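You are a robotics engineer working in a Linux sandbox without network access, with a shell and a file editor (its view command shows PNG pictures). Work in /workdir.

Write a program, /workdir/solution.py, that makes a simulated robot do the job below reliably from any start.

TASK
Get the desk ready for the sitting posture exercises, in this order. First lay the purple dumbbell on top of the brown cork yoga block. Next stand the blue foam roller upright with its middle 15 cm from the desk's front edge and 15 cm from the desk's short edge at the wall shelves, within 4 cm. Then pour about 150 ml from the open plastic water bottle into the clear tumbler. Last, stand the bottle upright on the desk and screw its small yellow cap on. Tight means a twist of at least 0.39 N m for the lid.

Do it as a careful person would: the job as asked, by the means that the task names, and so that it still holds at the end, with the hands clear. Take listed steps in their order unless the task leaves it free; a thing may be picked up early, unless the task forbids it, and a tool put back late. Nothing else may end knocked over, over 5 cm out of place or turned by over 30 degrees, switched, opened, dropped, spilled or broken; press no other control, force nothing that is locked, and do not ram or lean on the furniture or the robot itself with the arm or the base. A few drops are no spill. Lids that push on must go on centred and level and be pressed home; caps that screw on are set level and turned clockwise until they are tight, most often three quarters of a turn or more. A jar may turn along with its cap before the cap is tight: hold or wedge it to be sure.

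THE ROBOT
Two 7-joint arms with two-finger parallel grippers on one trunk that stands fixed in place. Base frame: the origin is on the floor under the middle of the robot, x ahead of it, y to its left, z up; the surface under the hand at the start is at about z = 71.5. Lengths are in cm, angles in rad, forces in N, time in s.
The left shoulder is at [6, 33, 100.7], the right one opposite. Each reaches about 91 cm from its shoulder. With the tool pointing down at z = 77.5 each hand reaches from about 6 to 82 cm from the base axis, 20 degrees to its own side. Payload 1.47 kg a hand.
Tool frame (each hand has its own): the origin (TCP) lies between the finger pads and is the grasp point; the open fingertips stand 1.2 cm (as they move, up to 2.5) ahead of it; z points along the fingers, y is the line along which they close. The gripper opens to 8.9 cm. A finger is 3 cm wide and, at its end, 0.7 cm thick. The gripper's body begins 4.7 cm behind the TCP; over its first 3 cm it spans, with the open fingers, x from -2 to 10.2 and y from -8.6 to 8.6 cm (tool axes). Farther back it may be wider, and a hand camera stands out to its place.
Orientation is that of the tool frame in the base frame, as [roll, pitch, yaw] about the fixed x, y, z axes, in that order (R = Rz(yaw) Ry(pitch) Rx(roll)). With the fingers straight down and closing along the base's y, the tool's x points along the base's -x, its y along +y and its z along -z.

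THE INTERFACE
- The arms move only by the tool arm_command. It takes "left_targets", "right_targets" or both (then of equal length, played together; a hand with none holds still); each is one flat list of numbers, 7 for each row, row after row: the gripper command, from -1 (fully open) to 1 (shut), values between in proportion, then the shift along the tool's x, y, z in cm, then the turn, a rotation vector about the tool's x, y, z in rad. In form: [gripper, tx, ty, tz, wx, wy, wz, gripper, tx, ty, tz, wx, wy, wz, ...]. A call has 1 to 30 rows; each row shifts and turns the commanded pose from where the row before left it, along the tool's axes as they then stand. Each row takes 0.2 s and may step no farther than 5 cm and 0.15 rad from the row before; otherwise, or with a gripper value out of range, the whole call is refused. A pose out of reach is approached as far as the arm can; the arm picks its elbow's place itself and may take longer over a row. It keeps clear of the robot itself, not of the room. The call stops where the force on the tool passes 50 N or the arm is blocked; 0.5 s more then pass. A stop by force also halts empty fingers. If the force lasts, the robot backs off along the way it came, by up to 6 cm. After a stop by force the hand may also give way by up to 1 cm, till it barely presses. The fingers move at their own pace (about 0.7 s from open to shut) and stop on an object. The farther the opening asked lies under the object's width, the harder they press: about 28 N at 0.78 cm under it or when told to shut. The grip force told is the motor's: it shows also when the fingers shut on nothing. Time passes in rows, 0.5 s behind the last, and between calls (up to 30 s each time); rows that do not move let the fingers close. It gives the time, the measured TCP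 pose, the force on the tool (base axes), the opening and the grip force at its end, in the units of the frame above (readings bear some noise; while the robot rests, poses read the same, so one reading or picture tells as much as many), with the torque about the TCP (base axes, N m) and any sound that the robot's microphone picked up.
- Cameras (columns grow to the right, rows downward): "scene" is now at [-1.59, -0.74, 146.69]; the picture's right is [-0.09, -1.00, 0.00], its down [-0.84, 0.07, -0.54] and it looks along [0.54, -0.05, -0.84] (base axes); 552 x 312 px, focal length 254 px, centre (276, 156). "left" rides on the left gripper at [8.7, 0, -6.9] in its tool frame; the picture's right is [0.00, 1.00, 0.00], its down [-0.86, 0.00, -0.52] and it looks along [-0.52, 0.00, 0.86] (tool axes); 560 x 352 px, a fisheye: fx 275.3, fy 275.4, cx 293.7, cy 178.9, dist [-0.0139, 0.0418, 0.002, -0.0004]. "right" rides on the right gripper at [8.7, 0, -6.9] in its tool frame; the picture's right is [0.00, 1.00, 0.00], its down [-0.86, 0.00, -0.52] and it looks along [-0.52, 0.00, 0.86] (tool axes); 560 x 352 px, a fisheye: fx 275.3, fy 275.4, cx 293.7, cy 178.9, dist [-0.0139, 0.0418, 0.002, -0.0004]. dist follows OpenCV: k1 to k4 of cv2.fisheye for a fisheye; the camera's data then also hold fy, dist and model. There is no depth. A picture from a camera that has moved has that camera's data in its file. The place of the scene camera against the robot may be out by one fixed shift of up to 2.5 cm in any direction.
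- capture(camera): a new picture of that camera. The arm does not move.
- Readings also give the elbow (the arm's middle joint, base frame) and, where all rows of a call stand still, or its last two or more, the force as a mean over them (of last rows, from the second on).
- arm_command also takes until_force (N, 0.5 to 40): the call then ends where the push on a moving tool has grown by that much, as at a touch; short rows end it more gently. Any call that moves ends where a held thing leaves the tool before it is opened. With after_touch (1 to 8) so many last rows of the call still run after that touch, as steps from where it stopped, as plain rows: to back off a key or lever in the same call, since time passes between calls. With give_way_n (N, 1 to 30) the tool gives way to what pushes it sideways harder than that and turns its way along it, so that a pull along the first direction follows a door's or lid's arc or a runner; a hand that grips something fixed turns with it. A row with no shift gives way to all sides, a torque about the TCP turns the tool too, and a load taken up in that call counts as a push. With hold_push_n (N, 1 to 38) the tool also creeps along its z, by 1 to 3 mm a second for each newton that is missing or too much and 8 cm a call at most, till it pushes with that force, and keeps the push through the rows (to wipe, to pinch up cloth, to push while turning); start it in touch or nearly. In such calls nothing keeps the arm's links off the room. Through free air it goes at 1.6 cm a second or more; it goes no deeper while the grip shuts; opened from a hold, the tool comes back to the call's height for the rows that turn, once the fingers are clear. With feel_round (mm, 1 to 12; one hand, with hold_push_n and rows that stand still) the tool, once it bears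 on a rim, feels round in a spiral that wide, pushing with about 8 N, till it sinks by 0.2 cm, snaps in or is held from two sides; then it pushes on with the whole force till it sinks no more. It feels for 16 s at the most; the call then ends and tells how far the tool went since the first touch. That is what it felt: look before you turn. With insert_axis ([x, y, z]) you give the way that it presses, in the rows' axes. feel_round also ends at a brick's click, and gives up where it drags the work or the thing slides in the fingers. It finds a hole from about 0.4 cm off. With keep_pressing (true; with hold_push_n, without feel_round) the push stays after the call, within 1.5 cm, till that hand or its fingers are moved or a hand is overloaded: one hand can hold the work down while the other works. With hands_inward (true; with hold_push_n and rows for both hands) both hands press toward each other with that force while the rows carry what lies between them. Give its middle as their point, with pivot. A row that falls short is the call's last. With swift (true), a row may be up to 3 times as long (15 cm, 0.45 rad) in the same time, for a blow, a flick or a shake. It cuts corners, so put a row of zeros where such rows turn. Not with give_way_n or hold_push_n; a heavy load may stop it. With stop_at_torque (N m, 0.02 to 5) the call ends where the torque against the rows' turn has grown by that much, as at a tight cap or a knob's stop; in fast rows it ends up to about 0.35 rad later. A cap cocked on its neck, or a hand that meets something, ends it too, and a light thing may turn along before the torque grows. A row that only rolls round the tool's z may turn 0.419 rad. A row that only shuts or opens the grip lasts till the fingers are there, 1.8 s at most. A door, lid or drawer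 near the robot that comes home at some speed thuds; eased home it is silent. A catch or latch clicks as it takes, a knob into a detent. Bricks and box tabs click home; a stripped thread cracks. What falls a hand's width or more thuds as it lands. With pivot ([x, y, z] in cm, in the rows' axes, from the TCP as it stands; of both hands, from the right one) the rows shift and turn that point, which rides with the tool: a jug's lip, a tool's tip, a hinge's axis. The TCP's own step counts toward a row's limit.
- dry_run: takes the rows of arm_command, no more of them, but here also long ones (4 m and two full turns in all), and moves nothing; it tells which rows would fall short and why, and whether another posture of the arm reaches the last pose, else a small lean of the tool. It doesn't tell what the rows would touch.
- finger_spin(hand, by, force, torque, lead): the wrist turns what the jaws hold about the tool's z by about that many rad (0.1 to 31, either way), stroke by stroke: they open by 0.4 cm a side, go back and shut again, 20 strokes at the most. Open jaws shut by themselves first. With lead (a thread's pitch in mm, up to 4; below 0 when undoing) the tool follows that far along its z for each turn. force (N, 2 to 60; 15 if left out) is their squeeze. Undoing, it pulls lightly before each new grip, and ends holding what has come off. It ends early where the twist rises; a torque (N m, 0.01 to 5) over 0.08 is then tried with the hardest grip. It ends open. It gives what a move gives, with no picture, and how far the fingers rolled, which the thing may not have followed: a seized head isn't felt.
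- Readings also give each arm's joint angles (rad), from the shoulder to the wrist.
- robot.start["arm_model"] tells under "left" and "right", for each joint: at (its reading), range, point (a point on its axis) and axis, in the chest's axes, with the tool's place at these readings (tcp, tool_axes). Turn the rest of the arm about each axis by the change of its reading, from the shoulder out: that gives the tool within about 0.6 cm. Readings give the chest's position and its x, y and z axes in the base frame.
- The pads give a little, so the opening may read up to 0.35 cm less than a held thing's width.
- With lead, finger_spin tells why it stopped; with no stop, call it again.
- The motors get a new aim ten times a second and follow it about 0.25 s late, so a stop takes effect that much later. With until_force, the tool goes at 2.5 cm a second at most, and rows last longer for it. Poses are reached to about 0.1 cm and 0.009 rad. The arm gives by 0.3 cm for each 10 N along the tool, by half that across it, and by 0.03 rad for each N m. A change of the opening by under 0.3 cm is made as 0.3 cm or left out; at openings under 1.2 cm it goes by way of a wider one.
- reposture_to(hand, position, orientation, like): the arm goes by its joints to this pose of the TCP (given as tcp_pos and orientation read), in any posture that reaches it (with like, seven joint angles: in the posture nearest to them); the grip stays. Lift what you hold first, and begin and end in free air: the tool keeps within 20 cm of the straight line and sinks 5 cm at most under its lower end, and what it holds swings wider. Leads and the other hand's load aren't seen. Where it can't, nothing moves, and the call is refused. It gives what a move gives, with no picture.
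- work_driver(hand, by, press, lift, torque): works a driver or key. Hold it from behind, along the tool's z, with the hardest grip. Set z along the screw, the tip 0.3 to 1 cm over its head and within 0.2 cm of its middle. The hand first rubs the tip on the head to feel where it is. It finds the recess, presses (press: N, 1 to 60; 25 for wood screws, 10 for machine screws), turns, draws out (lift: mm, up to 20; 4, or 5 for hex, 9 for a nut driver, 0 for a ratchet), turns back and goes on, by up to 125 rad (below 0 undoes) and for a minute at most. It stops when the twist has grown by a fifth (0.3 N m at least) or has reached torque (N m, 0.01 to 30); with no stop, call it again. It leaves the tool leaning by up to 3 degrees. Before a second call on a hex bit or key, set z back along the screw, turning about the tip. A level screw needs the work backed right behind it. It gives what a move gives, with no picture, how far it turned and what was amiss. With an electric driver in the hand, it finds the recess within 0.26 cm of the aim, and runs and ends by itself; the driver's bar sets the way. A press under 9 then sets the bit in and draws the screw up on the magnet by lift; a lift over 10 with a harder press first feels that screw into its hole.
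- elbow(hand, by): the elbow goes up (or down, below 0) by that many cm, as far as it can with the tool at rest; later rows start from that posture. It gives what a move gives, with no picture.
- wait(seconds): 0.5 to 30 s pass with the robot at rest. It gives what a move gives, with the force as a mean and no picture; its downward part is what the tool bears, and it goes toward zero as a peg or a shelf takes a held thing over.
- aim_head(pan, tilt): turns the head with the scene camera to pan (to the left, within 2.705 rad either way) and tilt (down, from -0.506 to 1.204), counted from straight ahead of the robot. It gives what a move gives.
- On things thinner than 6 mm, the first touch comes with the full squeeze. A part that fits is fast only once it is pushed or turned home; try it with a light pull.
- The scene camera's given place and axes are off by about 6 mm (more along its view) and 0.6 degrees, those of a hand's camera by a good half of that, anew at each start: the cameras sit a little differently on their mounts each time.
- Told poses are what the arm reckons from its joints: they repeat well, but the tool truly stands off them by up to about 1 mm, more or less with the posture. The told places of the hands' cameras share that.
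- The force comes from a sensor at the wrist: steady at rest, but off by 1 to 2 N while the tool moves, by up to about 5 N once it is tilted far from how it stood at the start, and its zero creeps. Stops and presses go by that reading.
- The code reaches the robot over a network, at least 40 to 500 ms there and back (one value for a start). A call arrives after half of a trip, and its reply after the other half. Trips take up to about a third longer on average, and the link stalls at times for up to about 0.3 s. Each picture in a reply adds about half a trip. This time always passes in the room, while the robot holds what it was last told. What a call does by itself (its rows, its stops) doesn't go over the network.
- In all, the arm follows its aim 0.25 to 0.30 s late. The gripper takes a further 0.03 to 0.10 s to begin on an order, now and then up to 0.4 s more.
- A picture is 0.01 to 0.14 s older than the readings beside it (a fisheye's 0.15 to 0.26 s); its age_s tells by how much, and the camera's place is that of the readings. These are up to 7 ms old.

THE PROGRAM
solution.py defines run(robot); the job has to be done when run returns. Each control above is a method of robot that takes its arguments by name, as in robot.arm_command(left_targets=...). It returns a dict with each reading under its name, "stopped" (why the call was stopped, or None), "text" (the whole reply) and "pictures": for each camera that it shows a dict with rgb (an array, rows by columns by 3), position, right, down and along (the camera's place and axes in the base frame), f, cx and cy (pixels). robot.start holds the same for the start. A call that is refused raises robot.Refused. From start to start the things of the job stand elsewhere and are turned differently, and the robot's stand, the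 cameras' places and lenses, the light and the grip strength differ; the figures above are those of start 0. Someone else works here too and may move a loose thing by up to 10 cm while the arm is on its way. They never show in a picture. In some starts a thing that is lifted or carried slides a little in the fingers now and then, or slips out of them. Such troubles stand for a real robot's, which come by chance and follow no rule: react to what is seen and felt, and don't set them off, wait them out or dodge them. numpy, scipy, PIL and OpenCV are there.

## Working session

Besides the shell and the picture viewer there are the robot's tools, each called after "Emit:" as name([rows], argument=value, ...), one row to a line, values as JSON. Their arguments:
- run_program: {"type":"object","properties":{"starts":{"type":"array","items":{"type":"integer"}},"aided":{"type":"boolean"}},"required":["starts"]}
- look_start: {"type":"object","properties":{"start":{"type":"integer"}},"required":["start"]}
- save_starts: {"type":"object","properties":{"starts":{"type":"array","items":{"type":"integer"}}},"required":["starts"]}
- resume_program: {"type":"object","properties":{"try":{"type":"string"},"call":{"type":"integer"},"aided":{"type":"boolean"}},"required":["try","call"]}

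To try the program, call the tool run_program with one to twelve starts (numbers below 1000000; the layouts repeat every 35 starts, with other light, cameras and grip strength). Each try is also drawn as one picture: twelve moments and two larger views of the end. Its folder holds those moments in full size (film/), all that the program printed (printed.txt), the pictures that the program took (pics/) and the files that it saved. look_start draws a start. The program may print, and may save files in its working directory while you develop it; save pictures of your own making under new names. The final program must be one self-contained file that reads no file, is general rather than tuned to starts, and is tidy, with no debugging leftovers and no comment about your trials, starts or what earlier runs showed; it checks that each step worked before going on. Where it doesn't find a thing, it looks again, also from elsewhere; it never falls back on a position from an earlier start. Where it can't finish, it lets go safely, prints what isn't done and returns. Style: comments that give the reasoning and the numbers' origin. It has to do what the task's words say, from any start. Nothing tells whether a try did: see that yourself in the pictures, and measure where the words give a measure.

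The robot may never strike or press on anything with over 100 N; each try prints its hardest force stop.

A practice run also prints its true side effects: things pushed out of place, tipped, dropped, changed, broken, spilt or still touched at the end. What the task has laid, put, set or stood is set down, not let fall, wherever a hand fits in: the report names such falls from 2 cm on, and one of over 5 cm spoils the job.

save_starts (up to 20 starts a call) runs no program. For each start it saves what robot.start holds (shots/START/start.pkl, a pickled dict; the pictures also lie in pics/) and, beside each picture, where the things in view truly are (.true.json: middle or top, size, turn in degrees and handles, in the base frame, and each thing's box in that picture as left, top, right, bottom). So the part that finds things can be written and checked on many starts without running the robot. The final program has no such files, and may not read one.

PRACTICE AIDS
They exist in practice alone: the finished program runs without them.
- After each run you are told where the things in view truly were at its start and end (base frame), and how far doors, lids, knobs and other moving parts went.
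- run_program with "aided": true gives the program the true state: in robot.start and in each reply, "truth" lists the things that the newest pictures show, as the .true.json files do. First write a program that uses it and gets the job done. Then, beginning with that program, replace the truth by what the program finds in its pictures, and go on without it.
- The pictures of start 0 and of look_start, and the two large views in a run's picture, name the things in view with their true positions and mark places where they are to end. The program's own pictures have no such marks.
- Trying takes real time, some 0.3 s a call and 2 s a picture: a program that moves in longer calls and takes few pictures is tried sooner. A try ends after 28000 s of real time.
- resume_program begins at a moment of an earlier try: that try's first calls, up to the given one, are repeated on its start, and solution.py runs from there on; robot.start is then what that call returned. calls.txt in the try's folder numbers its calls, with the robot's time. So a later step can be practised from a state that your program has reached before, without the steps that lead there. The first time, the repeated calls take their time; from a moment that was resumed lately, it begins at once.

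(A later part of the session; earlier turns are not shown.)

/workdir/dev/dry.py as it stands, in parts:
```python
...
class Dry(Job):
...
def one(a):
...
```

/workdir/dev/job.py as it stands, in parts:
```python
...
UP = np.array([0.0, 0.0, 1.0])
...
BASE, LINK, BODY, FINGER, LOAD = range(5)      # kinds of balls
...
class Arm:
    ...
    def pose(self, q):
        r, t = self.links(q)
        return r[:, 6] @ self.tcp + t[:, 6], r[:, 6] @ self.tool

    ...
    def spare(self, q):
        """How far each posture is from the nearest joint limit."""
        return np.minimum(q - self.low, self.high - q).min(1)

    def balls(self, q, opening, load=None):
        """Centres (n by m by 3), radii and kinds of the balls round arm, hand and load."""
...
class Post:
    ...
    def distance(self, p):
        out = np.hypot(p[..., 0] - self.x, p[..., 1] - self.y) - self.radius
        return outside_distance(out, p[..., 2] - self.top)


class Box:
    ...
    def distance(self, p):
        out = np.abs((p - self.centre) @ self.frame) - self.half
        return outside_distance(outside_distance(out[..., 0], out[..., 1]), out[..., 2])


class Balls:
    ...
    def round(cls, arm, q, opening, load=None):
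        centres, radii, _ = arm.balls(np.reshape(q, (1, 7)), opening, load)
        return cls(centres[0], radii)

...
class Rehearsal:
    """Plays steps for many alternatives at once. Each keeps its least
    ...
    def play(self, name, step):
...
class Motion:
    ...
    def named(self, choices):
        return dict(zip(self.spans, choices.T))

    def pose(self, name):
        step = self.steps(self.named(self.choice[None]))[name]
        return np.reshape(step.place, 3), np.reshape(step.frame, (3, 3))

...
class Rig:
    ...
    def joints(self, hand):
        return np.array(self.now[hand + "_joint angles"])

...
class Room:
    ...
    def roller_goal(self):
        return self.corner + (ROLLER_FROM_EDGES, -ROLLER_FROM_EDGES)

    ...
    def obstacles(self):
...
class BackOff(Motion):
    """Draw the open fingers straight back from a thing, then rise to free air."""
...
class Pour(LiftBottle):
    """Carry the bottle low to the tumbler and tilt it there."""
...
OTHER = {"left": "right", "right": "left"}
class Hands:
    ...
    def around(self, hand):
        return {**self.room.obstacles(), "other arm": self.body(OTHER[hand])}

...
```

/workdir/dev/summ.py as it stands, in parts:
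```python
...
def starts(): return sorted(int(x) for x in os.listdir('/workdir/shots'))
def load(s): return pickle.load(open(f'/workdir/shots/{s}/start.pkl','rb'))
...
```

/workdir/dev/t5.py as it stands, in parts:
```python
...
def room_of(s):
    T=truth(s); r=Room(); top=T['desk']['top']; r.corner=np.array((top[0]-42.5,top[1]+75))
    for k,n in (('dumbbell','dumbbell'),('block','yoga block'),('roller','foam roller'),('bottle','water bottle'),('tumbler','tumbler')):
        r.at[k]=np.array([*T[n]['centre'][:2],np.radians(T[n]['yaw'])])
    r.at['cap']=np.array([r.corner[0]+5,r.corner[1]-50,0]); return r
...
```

```bash
cd /workdir; grep -E "^== 30" tmp/dry.txt | tr '|' '\n' | tail -8; grep -E "==|Pour|PutCap|Stand[B]" tmp/dry.txt | grep -B1 -A3 -E "Pour True \((1[0-9]|2[0-9])|PutCapOn True \((1[0-9]|2[0-9]|8)" | cut -c1-130; cd dev; cat > why.py <<'E'
from job import *
def why(m,q,obstacles,choice=None,begin=None):
    """Which obstacle and ball limit each step."""
    choice=m.choice if choice is None else choice
    steps=m.steps(m.named(choice[None])); r=Rehearsal(m.arm,q[None].copy(),{})
    for name in list(steps)[list(steps).index(begin) if begin else 0:]:
        st=steps[name]; r.trail=[]; r.play(name,st); best=(99,)
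        kinds=m.arm.balls(q[None],st.opening,None if st.load is None else (st.load if st.load.ndim==2 else st.load[0]))[2]
        for _,b in r.trail:
            for k,o in obstacles.items():
                if k in st.ignore: continue
                use=((kinds!=BASE)|isinstance(o,Balls))&((kinds<FINGER)|(k not in st.touch)); d=np.where(use,o.distance(b.centres)-b.radii,99)
                if d.min()<best[0]: best=(round(float(d.min()),1),k,int(d.argmin()),int(kinds[d.argmin()]))
        print('    ',name,best,'alive',r.alive[0],'spare',r.spare.round(2),r.q[0].round(2))
E
cat > t6.py <<'E'
import dry; from dry import *; from why import why
old=Dry.let_go
def let_go(s,h):
    name,op=s.held[h]
    if name=='cap':
        m=BackOff(s.arms[h],s.room,s.rig.pose(h),op,name); sys.stdout=sys.__stdout__; why(m,s.rig.joints(h),s.around(h),np.array([10,0,0.]))
    old(s,h)
Dry.let_go=let_go
print(one((int(sys.argv[1]),None)))
E
python3 t6.py 0
```

```text
   File "/workdir/dev/job.py", line 1384, in prepare 
     self.watch(OTHER[motion.arm.name], points, [motion.swept(during)], [motion.swept()], **how) 
                                                 ~~~~~~~~~~~~^^^^^^^^ 
   File "/workdir/dev/job.py", line 462, in swept 
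     return Balls.joined(balls[max(i for i, name in enumerate(names) if name == begin) if begin else 0:]) 
                               ~~~^^^^^^^^^^^^^^^^^^^^^^^^^^^^^^^^^^^^^^^^^^^^^^^^^^^^ 
 ValueError: max() iterable argument is empty 
 
  adapt StandBottle True  [1.96 8.71 0.06 2.76 0.08] 2.7
  plan PutCapOn True (8.8, 0.2) [ 1.08 -0.01] 2.8
== 10 None 20s travel 13 bottle [46.15  5.8 ]: The job is done.
  plan Pour True (7.1, 1.2) [ 0.45  0.2  -0.13 -1.27  4.95 -0.33] 2.3
  adapt StandBottle True  [ 8.03 12.35  0.18  0.25  2.27] 2.3
--
== 11 None 21s travel 13 bottle [ 40.04 -24.14]: The job is done.
  plan Pour True (10.0, 2.0) [-0.27  0.16 -1.13  1.27 -4.17 -4.55] 1.7
  adapt StandBottle True  [13.81  5.62  0.4  -0.24  7.76] 3.0
  plan PutCapOn True (8.4, 0.2) [-2.86 -1.01] 2.6
== 12 None 26s travel 11 bottle [41.03 -9.84]: The job is done.
  plan Pour True (10.2, 0.3) [-1.19  0.2   0.76  0.36  2.99  3.35] 1.9
  adapt StandBottle True  [8.95 6.62 0.01 4.13 2.16] 2.8
  plan PutCapOn False  None 0.2
  adapt StandBottle True  [14.51 11.58  0.79  5.55 -0.18] 2.7
--
== 18 None 21s travel 13 bottle [ 48.87 -14.91]: The job is done.
  plan Pour True (10.3, 0.6) [-0.31  0.04 -0.7   1.42 -1.82  0.19] 2.1
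  adapt StandBottle True  [15.62 15.2   0.35  4.66  7.04] 2.4
  plan PutCapOn True (2.5, 2.5) [ 1.04 -0.03] 3.4
== 19 None 20s travel 16 bottle [42.8  -0.42]: The job is done.
--
== 20 None 20s travel 15 bottle [ 45.88 -15.37]: The job is done.
  plan Pour True (11.2, 0.8) [-0.3   0.07 -0.92  0.72 -5.39  3.62] 1.7
  adapt StandBottle False  None 2.1
  adapt StandBottle True  [18.36  0.35  1.43  7.49 -1.28] 2.2
  plan PutCapOn True (4.1, 2.0) [ 2.73 -0.62] 2.8
--
== 23 None 29s travel 13 bottle [ 35.95 -22.16]: The job is done.
  plan Pour True (17.5, -0.1) [-0.56  0.17 -0.95  1.16  8.47  6.93] 2.2
  adapt StandBottle False  None 2.0
  adapt StandBottle False  None 2.1
  adapt StandBottle False  None 2.0
--
  adapt StandBottle True  [  7.39 -10.28   0.81   2.6   -1.24] 2.1
  plan PutCapOn True (21.7, -0.4) [ 2.58 -0.1 ] 2.2
== 24 None 19s travel 15 bottle [ 51.28 -14.33]: The job is done.
  plan Pour True (5.1, 1.7) [-1.56  0.17 -0.16  1.33  3.07  4.07] 2.1
  adapt StandBottle True  [19.32  1.13  1.28  0.05  0.81] 2.2
  plan PutCapOn True (11.2, 0.1) [ 0.6  -0.36] 2.7
== 25 None 19s travel 15 bottle [45.61  1.59]: The job is done.
  plan Pour True (6.5, 1.3) [ 0.48  0.19 -0.33 -1.29  0.4  -0.13] 1.7
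  adapt StandBottle False  None 2.0
--
== 29 None 18s travel 13 bottle [ 45.69 -24.55]: The job is done.
  plan Pour True (24.5, -0.2) [-0.32  0.03 -0.51 -0.19 -7.74 -0.43] 1.6
  adapt StandBottle True  [ 3.98 10.9   0.04  0.96 -2.14] 2.2
  plan PutCapOn True (3.8, 1.8) [-1.34  0.33] 3.0
== 30 None 7s travel 3 bottle [ 43.9 -21.8]: Traceback (most recent call last): |   File "/workdir/dev/dry.py", line 65, in one | 
     back (2.1, 'bottle', 45, 3) alive True spare [0.4] [ 0.55 -0.01  0.4   1.84  0.    1.31  1.14]
     away (2.8, 'other arm', 28, 2) alive True spare [0.4] [ 0.55  0.03  0.41  1.51 -0.01  1.6   1.15]
The job is done.
== 0 None 18s travel 15 bottle [33.63  5.84]: 
  plan LayDumbbell True (6.2, 1.5) [ -0.15   0.47   0.01   2.72  -0.01   1.62 -10.15   0.03] 2.2
  plan StandRoller True (1.3, 2.5) [-0.1   0.26 -0.16  0.82  0.14  0.05 -0.07] 2.9
  plan Pour True (3.9, 2.1) [-0.72  0.19 -0.4   1.3  -1.21  1.97] 2.7
  adapt StandBottle True  [ 1.13 37.42  1.08  6.65 -9.7 ] 2.4
  plan PutCapOn True (2.6, 2.5) [-1.03  0.85] 3.4
  adapt BackOff False  None 0.1
```

```bash
cd /workdir/dev; cat > t6.py <<'E'
import dry; from dry import *; from why import why
old=Dry.let_go
def let_go(s,h):
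    name,op=s.held[h]
    if name=='bottle':
        m=BackOff(s.arms[h],s.room,s.rig.pose(h),op,name); sys.stdout=sys.__stdout__; why(m,s.rig.joints(h),s.around(h),np.array([10,0,0.]))
    old(s,h)
Dry.let_go=let_go
op=Dry.plan
def plan(s,m,other_arm=None):
    op(s,m,other_arm)
    if type(m).__name__ in sys.argv[2].split(','): sys.stdout=sys.__stdout__; print(m.choice,m.report); why(m,m.posture,s.room.obstacles())
Dry.plan=plan
for s in sys.argv[1].split(','): print(one((int(s),None)).splitlines()[0])
E
python3 t6.py 23,29,30,12 Pour
```

```text
[-0.56  0.17 -0.95  1.16  8.47  6.93] (17.5, -0.1)
     hover (-0.0, 'roller', 20, 1) alive True spare [0.4] [ 1.59  0.19 -1.04  2.35  2.    1.2  -2.43]
     near (0.6, 'roller', 20, 1) alive True spare [0.4] [ 1.48  0.52 -0.9   2.3   2.23  1.41 -2.5 ]
     grasp (-0.1, 'low row', 33, 2) alive True spare [0.4] [ 1.38  0.93 -0.66  2.01  2.52  1.44 -2.54]
     up (2.8, 'low row', 33, 2) alive True spare [0.4] [ 1.41  0.85 -0.7   2.04  2.48  1.41 -2.51]
     via (0.0, 'roller', 20, 1) alive True spare [0.4] [ 1.16  0.99 -0.85  1.94  1.93  1.96 -2.59]
     beside (0.0, 'roller', 20, 1) alive True spare [0.3] [ 1.43  0.93 -0.84  2.    1.67  2.04 -2.75]
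     0.2792526803190927 (0.8, 'cap', 46, 4) alive True spare [0.3] [ 1.48  0.9  -0.9   1.99  1.6   1.98 -2.46]
     0.5585053606381855 (1.1, 'cap', 46, 4) alive True spare [0.3] [ 1.51  0.92 -0.93  1.92  1.53  1.96 -2.17]
     0.8377580409572782 (1.1, 'cap', 46, 4) alive True spare [0.3] [ 1.52  0.96 -0.94  1.86  1.45  1.97 -1.92]
     1.117010721276371 (1.5, 'cap', 46, 4) alive True spare [0.3] [ 1.52  1.01 -0.95  1.8   1.37  2.01 -1.7 ]
     1.3962634015954636 (2.7, 'tumbler', 49, 4) alive True spare [0.3] [ 1.52  1.   -0.98  1.72  1.27  2.1  -1.43]
     1.6755160819145565 (3.3, 'head', 8, 1) alive True spare [0.3] [ 1.49  1.01 -0.99  1.58  1.21  2.24 -1.12]
seat [0. 0.] [0. 0.] -2.9388047551037744e-11
screw 4.5 True
     back (0.7, 'low row', 23, 1) alive True spare [0.4] [ 1.25  0.94 -0.79  1.96  2.04  1.8  -2.54]
     away (2.4, 'roller', 20, 1) alive True spare [0.4] [ 1.36  0.71 -0.93  2.03  1.93  1.75 -2.41]
The job is done.
== 23 None 30s travel 13 bottle [ 35.95 -22.16]: 
[-0.32  0.03 -0.51 -0.19 -7.74 -0.43] (24.5, -0.2)
     hover (0.1, 'roller', 30, 2) alive True spare [0.21] [ 0.94 -0.34 -0.59  2.84  2.29  0.98 -2.85]
     near (0.0, 'roller', 24, 1) alive True spare [0.14] [ 1.02  0.14 -0.61  2.77  2.46  1.38 -2.91]
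     grasp (-0.2, 'roller', 23, 1) alive True spare [0.14] [ 1.    0.72 -0.41  2.43  2.75  1.61 -2.89]
     up (0.1, 'roller', 23, 1) alive True spare [0.14] [ 1.03  0.61 -0.44  2.48  2.72  1.55 -2.88]
     via (2.2, 'roller', 23, 1) alive True spare [0.12] [ 1.22  0.63 -0.26  2.33  2.8   1.4  -2.93]
     beside (2.3, 'cap', 28, 2) alive True spare [0.12] [ 1.2   0.93 -0.28  1.7   2.54  1.21 -2.66]
     0.2792526803190927 (4.3, 'tumbler', 48, 4) alive True spare [0.12] [ 1.3   0.84 -0.35  1.68  2.36  0.88 -2.52]
     0.5585053606381855 (3.4, 'tumbler', 48, 4) alive True spare [0.12] [ 1.38  0.83 -0.39  1.59  2.04  0.59 -2.23]
     0.8377580409572782 (2.1, 'tumbler', 49, 4) alive True spare [0.12] [ 1.47  0.86 -0.46  1.55  1.54  0.48 -1.76]
     1.117010721276371 (2.1, 'tumbler', 49, 4) alive True spare [0.12] [ 1.59  0.92 -0.64  1.51  1.11  0.59 -1.34]
     1.3962634015954636 (0.7, 'head', 8, 1) alive True spare [0.12] [ 1.65  1.   -0.83  1.32  0.78  0.9  -1.03]
     1.6755160819145565 (0.7, 'head', 8, 1) alive True spare [0.12] [ 1.51  1.17 -0.88  0.8   0.57  1.37 -0.83]
seat [0. 0.] [0. 0.] -4.575895218295045e-11
screw 4.5 True
     back (-1.6, 'low row', 23, 1) alive True spare [0.4] [ 0.86  1.1  -0.49  1.55  2.03  1.76 -2.49]
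     away (0.8, 'low row', 23, 1) alive True spare [0.4] [ 0.91  0.87 -0.54  1.67  1.97  1.73 -2.39]
The job is done.
== 29 None 18s travel 13 bottle [ 45.69 -24.55]: 
== 30 None 7s travel 3 bottle [ 43.9 -21.8]: Traceback (most recent call last): |   File "/workdir/dev/dry.py", line 65, in one |     try: J.run(CUR.rig.robot,lambda r:CUR) |          ~~~~~^^^^^^^^^^^^^^^^^^^^^^^^^^^^ |   File "/workdir/dev/job.py", line 1749, in run |     job.attempt(*steps[0][1:]) |     ~~~~~~~~~~~^^^^^^^^^^^^^^^ |   File "/workdir/dev/job.py", line 1732, in attempt |     return step() |   File "/workdir/dev/job.py", line 1579, in stand_roller |     self.prepare(motion, ring(point(room.roller_goal(), DESK_Z + ROLLER_HEIGHT + 4), 9, 6), "over", |     ~~~~~~~~~~~~^^^^^^^^^^^^^^^^^^^^^^^^^^^^^^^^^^^^^^^^^^^^^^^^^^^^^^^^^^^^^^^^^^^^^^^^^^^^^^^^^^^ |                  slope=(0.1, 1.0), distance=(45, 85)) |                  ^^^^^^^^^^^^^^^^^^^^^^^^^^^^^^^^^^^^ |   File "/workdir/dev/job.py", line 1384, in prepare |     self.watch(OTHER[motion.arm.name], points, [motion.swept(during)], [motion.swept()], **how) |                                                 ~~~~~~~~~~~~^^^^^^^^ |   File "/workdir/dev/job.py", line 462, in swept |     return Balls.joined(balls[max(i for i, name in enumerate(names) if name == begin) if begin else 0:]) |                               ~~~^^^^^^^^^^^^^^^^^^^^^^^^^^^^^^^^^^^^^^^^^^^^^^^^^^^^ | ValueError: max() iterable argument is empty | 
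[-1.19  0.2   0.76  0.36  2.99  3.35] (10.2, 0.3)
     hover (1.5, 'roller', 20, 1) alive True spare [0.4] [ 1.19  0.59 -1.06  1.98  1.47  2.07 -2.48]
     near (0.9, 'roller', 20, 1) alive True spare [0.4] [ 1.19  0.73 -0.95  2.02  1.56  2.03 -2.61]
     grasp (0.3, 'low row', 23, 1) alive True spare [0.33] [ 1.23  0.94 -0.75  2.    1.78  1.91 -2.73]
     up (2.9, 'low row', 23, 1) alive True spare [0.33] [ 1.26  0.87 -0.79  2.03  1.75  1.9  -2.69]
     via (3.7, 'roller', 20, 1) alive True spare [0.33] [ 1.34  0.73 -0.78  2.29  2.06  1.68 -2.68]
     beside (4.1, 'tumbler', 47, 4) alive True spare [0.32] [ 1.59  0.58 -0.61  2.39  2.68  1.28 -2.74]
     0.2792526803190927 (4.3, 'tumbler', 48, 4) alive True spare [0.32] [ 1.65  0.46 -0.64  2.32  2.45  0.87 -2.48]
     0.5585053606381855 (3.4, 'tumbler', 48, 4) alive True spare [0.32] [ 1.64  0.45 -0.6   2.2   2.06  0.61 -2.03]
     0.8377580409572782 (2.1, 'tumbler', 49, 4) alive True spare [0.32] [ 1.62  0.46 -0.58  2.14  1.53  0.57 -1.46]
     1.117010721276371 (2.1, 'tumbler', 49, 4) alive True spare [0.32] [ 1.64  0.51 -0.64  2.07  1.11  0.74 -1.02]
     1.3962634015954636 (2.7, 'tumbler', 49, 4) alive True spare [0.32] [ 1.63  0.57 -0.71  1.86  0.82  1.09 -0.69]
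     1.6755160819145565 (3.4, 'tumbler', 49, 4) alive True spare [0.32] [ 1.5   0.72 -0.7   1.5   0.7   1.53 -0.47]
seat [0. 0.] [0. 0.] -2.8705926524708048e-11
screw 4.5 True
     back (-2.2, 'roller', 23, 1) alive True spare [0.27] [ 1.41  0.5  -0.8   2.67  2.55  1.48 -2.78]
     away (-2.2, 'roller', 23, 1) alive True spare [0.22] [ 1.59 -0.06 -1.01  2.69  2.34  0.97 -2.83]
The job is done.
== 12 None 24s travel 11 bottle [41.03 -9.84]: 
```

```bash
cd /workdir/dev; cat > t7.py <<'E'
from t5 import *
def one(s):
    rng=np.random.default_rng(0); d=load(s); A={h:Arm(h,d) for h in ('left','right')}; r=room_of(s); Q={h:np.array(d[h+'_joint angles']) for h in A}
    def base(o): return {'other arm':Balls(np.float32([A[o].shoulder+z*UP for z in (-15,0,8)]),np.float32([9,15,14]))}
    r.at['dumbbell']=r.at['block'].copy(); r.bell_floor=79; r.at['roller']=np.array([*r.roller_goal(),0]); out=f'{s} b{r.at["bottle"][:2]} t{r.at["tumbler"][:2]}'
    for h in A:
        m=Pour(A[h],r); ok=m.plan(Q[h],{**r.obstacles(),**base(OTHER[h])},rng); out+=f' | {h} {ok} {getattr(m,"report","")} {m.choice}'
    return out
from multiprocessing import Pool
with Pool(2) as p:
    for x in p.imap(one,[s for s in starts() if s<35]): print(x,flush=True)
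E
OMP_NUM_THREADS=1 python3 t7.py
```

```text
0 b[ 32.2 -21.8] t[ 39.4 -41.1] | left True (2.4, 2.1) [-1.14  0.2   0.12  1.32  0.6   0.68] | right True (4.1, 2.1) [-1.9   0.18 -0.27  1.23 -0.95 -3.53]
1 b[ 45.8 -10.5] t[ 33.7 -44.8] | left False  None | right True (6.3, 1.7) [-1.23  0.16 -1.3   0.9   4.09 10.69]
2 b[ 35.3 -14.6] t[ 41.4 -32.3] | left True (2.7, 2.1) [-1.19  0.19 -0.07  1.3   4.86  1.74] | right True (4.9, 1.6) [-1.9   0.18 -0.71  1.33  3.75  1.21]
3 b[ 44.3 -10.6] t[ 45.4 -27.9] | left True (6.1, 1.5) [ 0.8   0.15 -0.29 -1.28 -2.02 -0.35] | right True (4.4, 1.9) [-1.42  0.18 -0.74  1.27  3.55  2.89]
4 b[ 31.6 -13.2] t[ 42.2 -15.9] | left True (7.9, 0.9) [-0.37  0.16 -0.54  1.44  2.34  3.82] | right True (12.6, 0.2) [ 0.68  0.15  0.19 -0.92 -2.95 -1.77]
5 b[ 42.8 -17.7] t[ 46.9 -44. ] | left True (5.2, 1.0) [-0.75  0.2  -0.32  1.33 -0.43  4.8 ] | right True (4.0, 2.1) [-1.72  0.2  -0.66  1.33  4.63 -1.99]
6 b[ 36.2 -13. ] t[ 40.  -30.4] | left True (11.3, 1.2) [-0.27  0.09 -0.37  0.1  -0.85 -4.31] | right True (7.1, 0.9) [-1.86  0.16 -0.64  1.14 -0.45 -3.44]
7 b[ 42.7 -12. ] t[ 45.9 -25.4] | left True (5.4, 1.8) [ 0.82  0.16 -0.2  -1.38 -3.44  6.49] | right True (4.0, 2.0) [-1.74  0.17 -1.01  1.35 -4.33  0.66]
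9 b[ 46.6 -14. ] t[ 33.9 -43.1] | left True (11.8, 1.1) [-0.39  0.12 -0.7  -0.22 -8.09 -8.36] | right True (6.3, 1.4) [-1.61  0.12 -1.24  0.89 -4.27 -4.32]
10 b[41.6 -7. ] t[ 35.5 -18. ] | left True (10.3, 0.7) [ 0.36  0.04  0.2  -1.29  1.53 -1.74] | right True (9.1, 1.6) [-1.19  0.15 -0.73 -0.16  0.73 -0.16]
11 b[ 35.2 -14.8] t[ 31.  -40.5] | left True (11.5, 1.2) [-0.29  0.09 -0.14  0.16  3.29 -5.03] | right True (6.7, 0.7) [-1.85  0.09 -1.3   1.26  0.21  2.96]
12 b[ 31.6 -10.8] t[ 35.5 -29. ] | left True (10.4, 0.4) [-1.18  0.2   0.56  0.2   8.09  3.03] | right False  None
13 b[ 34.7 -16.5] t[ 29.3 -27.7] | left True (4.5, 1.3) [-1.15  0.15 -0.51  1.2   2.48  0.37] | right True (7.6, 1.5) [-1.9   0.2  -0.67  0.65  2.04 -1.06]
15 b[ 30.4 -23.8] t[ 36.2 -48.7] | left True (2.9, 2.0) [-1.01  0.2   0.15  1.3  -2.21 -0.15] | right True (4.9, 1.7) [-1.9   0.14 -0.62  1.27  2.29 -5.8 ]
16 b[ 33.7 -24.5] t[ 45.5 -30.4] | left True (2.8, 1.9) [-0.98  0.19  0.09  1.25  0.62 -0.51] | right True (3.8, 1.7) [-1.63  0.16 -0.49  1.39  0.03 -1.83]
17 b[46.9 14.3] t[ 34.  -28.1] | left True (8.9, 0.7) [ 1.45  0.04 -1.3  -1.5  -2.64 -3.12] | right True (13.5, 0.7) [-0.69  0.08 -1.24 -0.25  5.05  0.79]
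18 b[ 41.4 -17.7] t[ 42.3 -37.6] | left True (5.8, 1.4) [ 0.66  0.13 -0.12 -1.44 -3.62  6.4 ] | right True (4.6, 1.9) [-1.69  0.16 -0.67  1.11  1.4  -4.45]
19 b[ 39.1 -12. ] t[ 28.  -32.7] | left True (9.0, 1.5) [ 0.46  0.18 -0.47 -1.22  2.58  2.52] | right True (8.7, 0.8) [-1.37  0.12 -1.3   0.85  8.48  3.17]
20 b[ 36.3 -17.3] t[ 30.8 -27. ] | left True (7.2, 0.7) [ 0.46  0.16 -0.   -1.39  1.91 -1.26] | right True (7.0, 1.3) [-1.8   0.14 -1.16  0.74  6.81 -1.83]
21 b[ 35.1 -20.4] t[ 44.7 -36.5] | left True (2.3, 2.1) [-1.14  0.2   0.12  1.32  0.6   0.68] | right True (3.4, 2.1) [-1.79  0.19 -0.3   1.19 -1.55 -1.61]
22 b[ 43.7 -11.2] t[ 36.9 -27.7] | left True (5.0, 1.9) [ 0.46  0.16 -0.09 -1.34  1.55  0.31] | right True (5.1, 2.0) [-1.54  0.17 -0.69  0.94 -2.35 -1.51]
23 b[ 41.2 -21.2] t[ 25.8 -23.3] | left True (14.8, 0.2) [-0.19  0.15 -0.89 -0.61 -3.69  0.58] | right True (10.1, 0.4) [-1.39  0.06 -0.74  0.53  2.91 -0.49]
24 b[ 33.2 -13.8] t[ 33.5 -27.1] | left True (5.1, 1.5) [-1.57  0.16  0.08  1.07  1.81  5.03] | right True (11.8, 0.4) [-1.9   0.2  -1.19  0.52 -0.96  3.78]
25 b[42.3 -9.9] t[ 34.6 -33.4] | left True (7.1, 1.4) [ 0.84  0.12 -0.67 -1.26  2.3   1.48] | right True (7.5, 1.0) [-1.56  0.16 -0.93  0.75 -4.98 -1.76]
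26 b[ 36.7 -17.9] t[ 42.8 -33.1] | left True (3.3, 2.1) [-1.27  0.2   0.45  1.33 11.8   9.65] | right True (5.9, 1.7) [-1.48  0.15 -0.9   1.28 -1.89 -3.02]
27 b[ 38.1 -11.1] t[ 28.4 -34.1] | left True (11.3, 0.9) [-0.31  0.06 -0.81  0.32  1.59 -0.36] | right True (10.3, 0.5) [-1.85  0.2  -0.5   0.25 -3.41 -0.85]
28 b[40.3 -3.9] t[ 39.6 -26. ] | left True (11.2, 0.7) [ 1.03  0.13 -0.82 -0.54 -1.65 -2.87] | right True (9.4, 1.0) [-1.1   0.2  -1.01  1.54 -1.58  3.39]
29 b[45.6 -4.7] t[ 34.6 -44.8] | left True (8.4, 0.7) [ 0.96  0.13 -1.04 -1.56  5.2   7.49] | right True (9.4, 2.1) [ -1.12   0.2   -1.28   0.02   1.04 -10.91]
30 b[ 43.9 -21.8] t[ 28.5 -22.6] | left True (11.8, 1.3) [-0.27  0.11 -1.13  0.37  3.83 -0.24] | right True (5.0, 1.6) [ 1.06  0.2   1.26 -0.85  4.95 -4.4 ]
31 b[48.9 -6.2] t[ 44.6 -42.6] | left True (6.0, 1.7) [ 0.47  0.17 -0.31 -1.38 -4.63 -1.31] | right True (4.9, 2.1) [-1.46  0.18 -0.86  0.96  0.28  8.78]
32 b[ 28.9 -34.1] t[ 43.8 -28.4] | left True (5.5, 0.9) [-0.44  0.07 -0.32  1.32 -1.79 -0.98] | right True (2.5, 2.1) [ 1.75  0.18  0.05 -1.28 -1.29  5.03]
33 b[ 51.5 -15.4] t[ 43.2 -37. ] | left True (4.7, 1.7) [ 0.61  0.16 -0.33 -1.39 -4.39 -0.75] | right True (7.0, 0.7) [-1.18  0.17 -1.19  1.43  5.85  9.42]
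```

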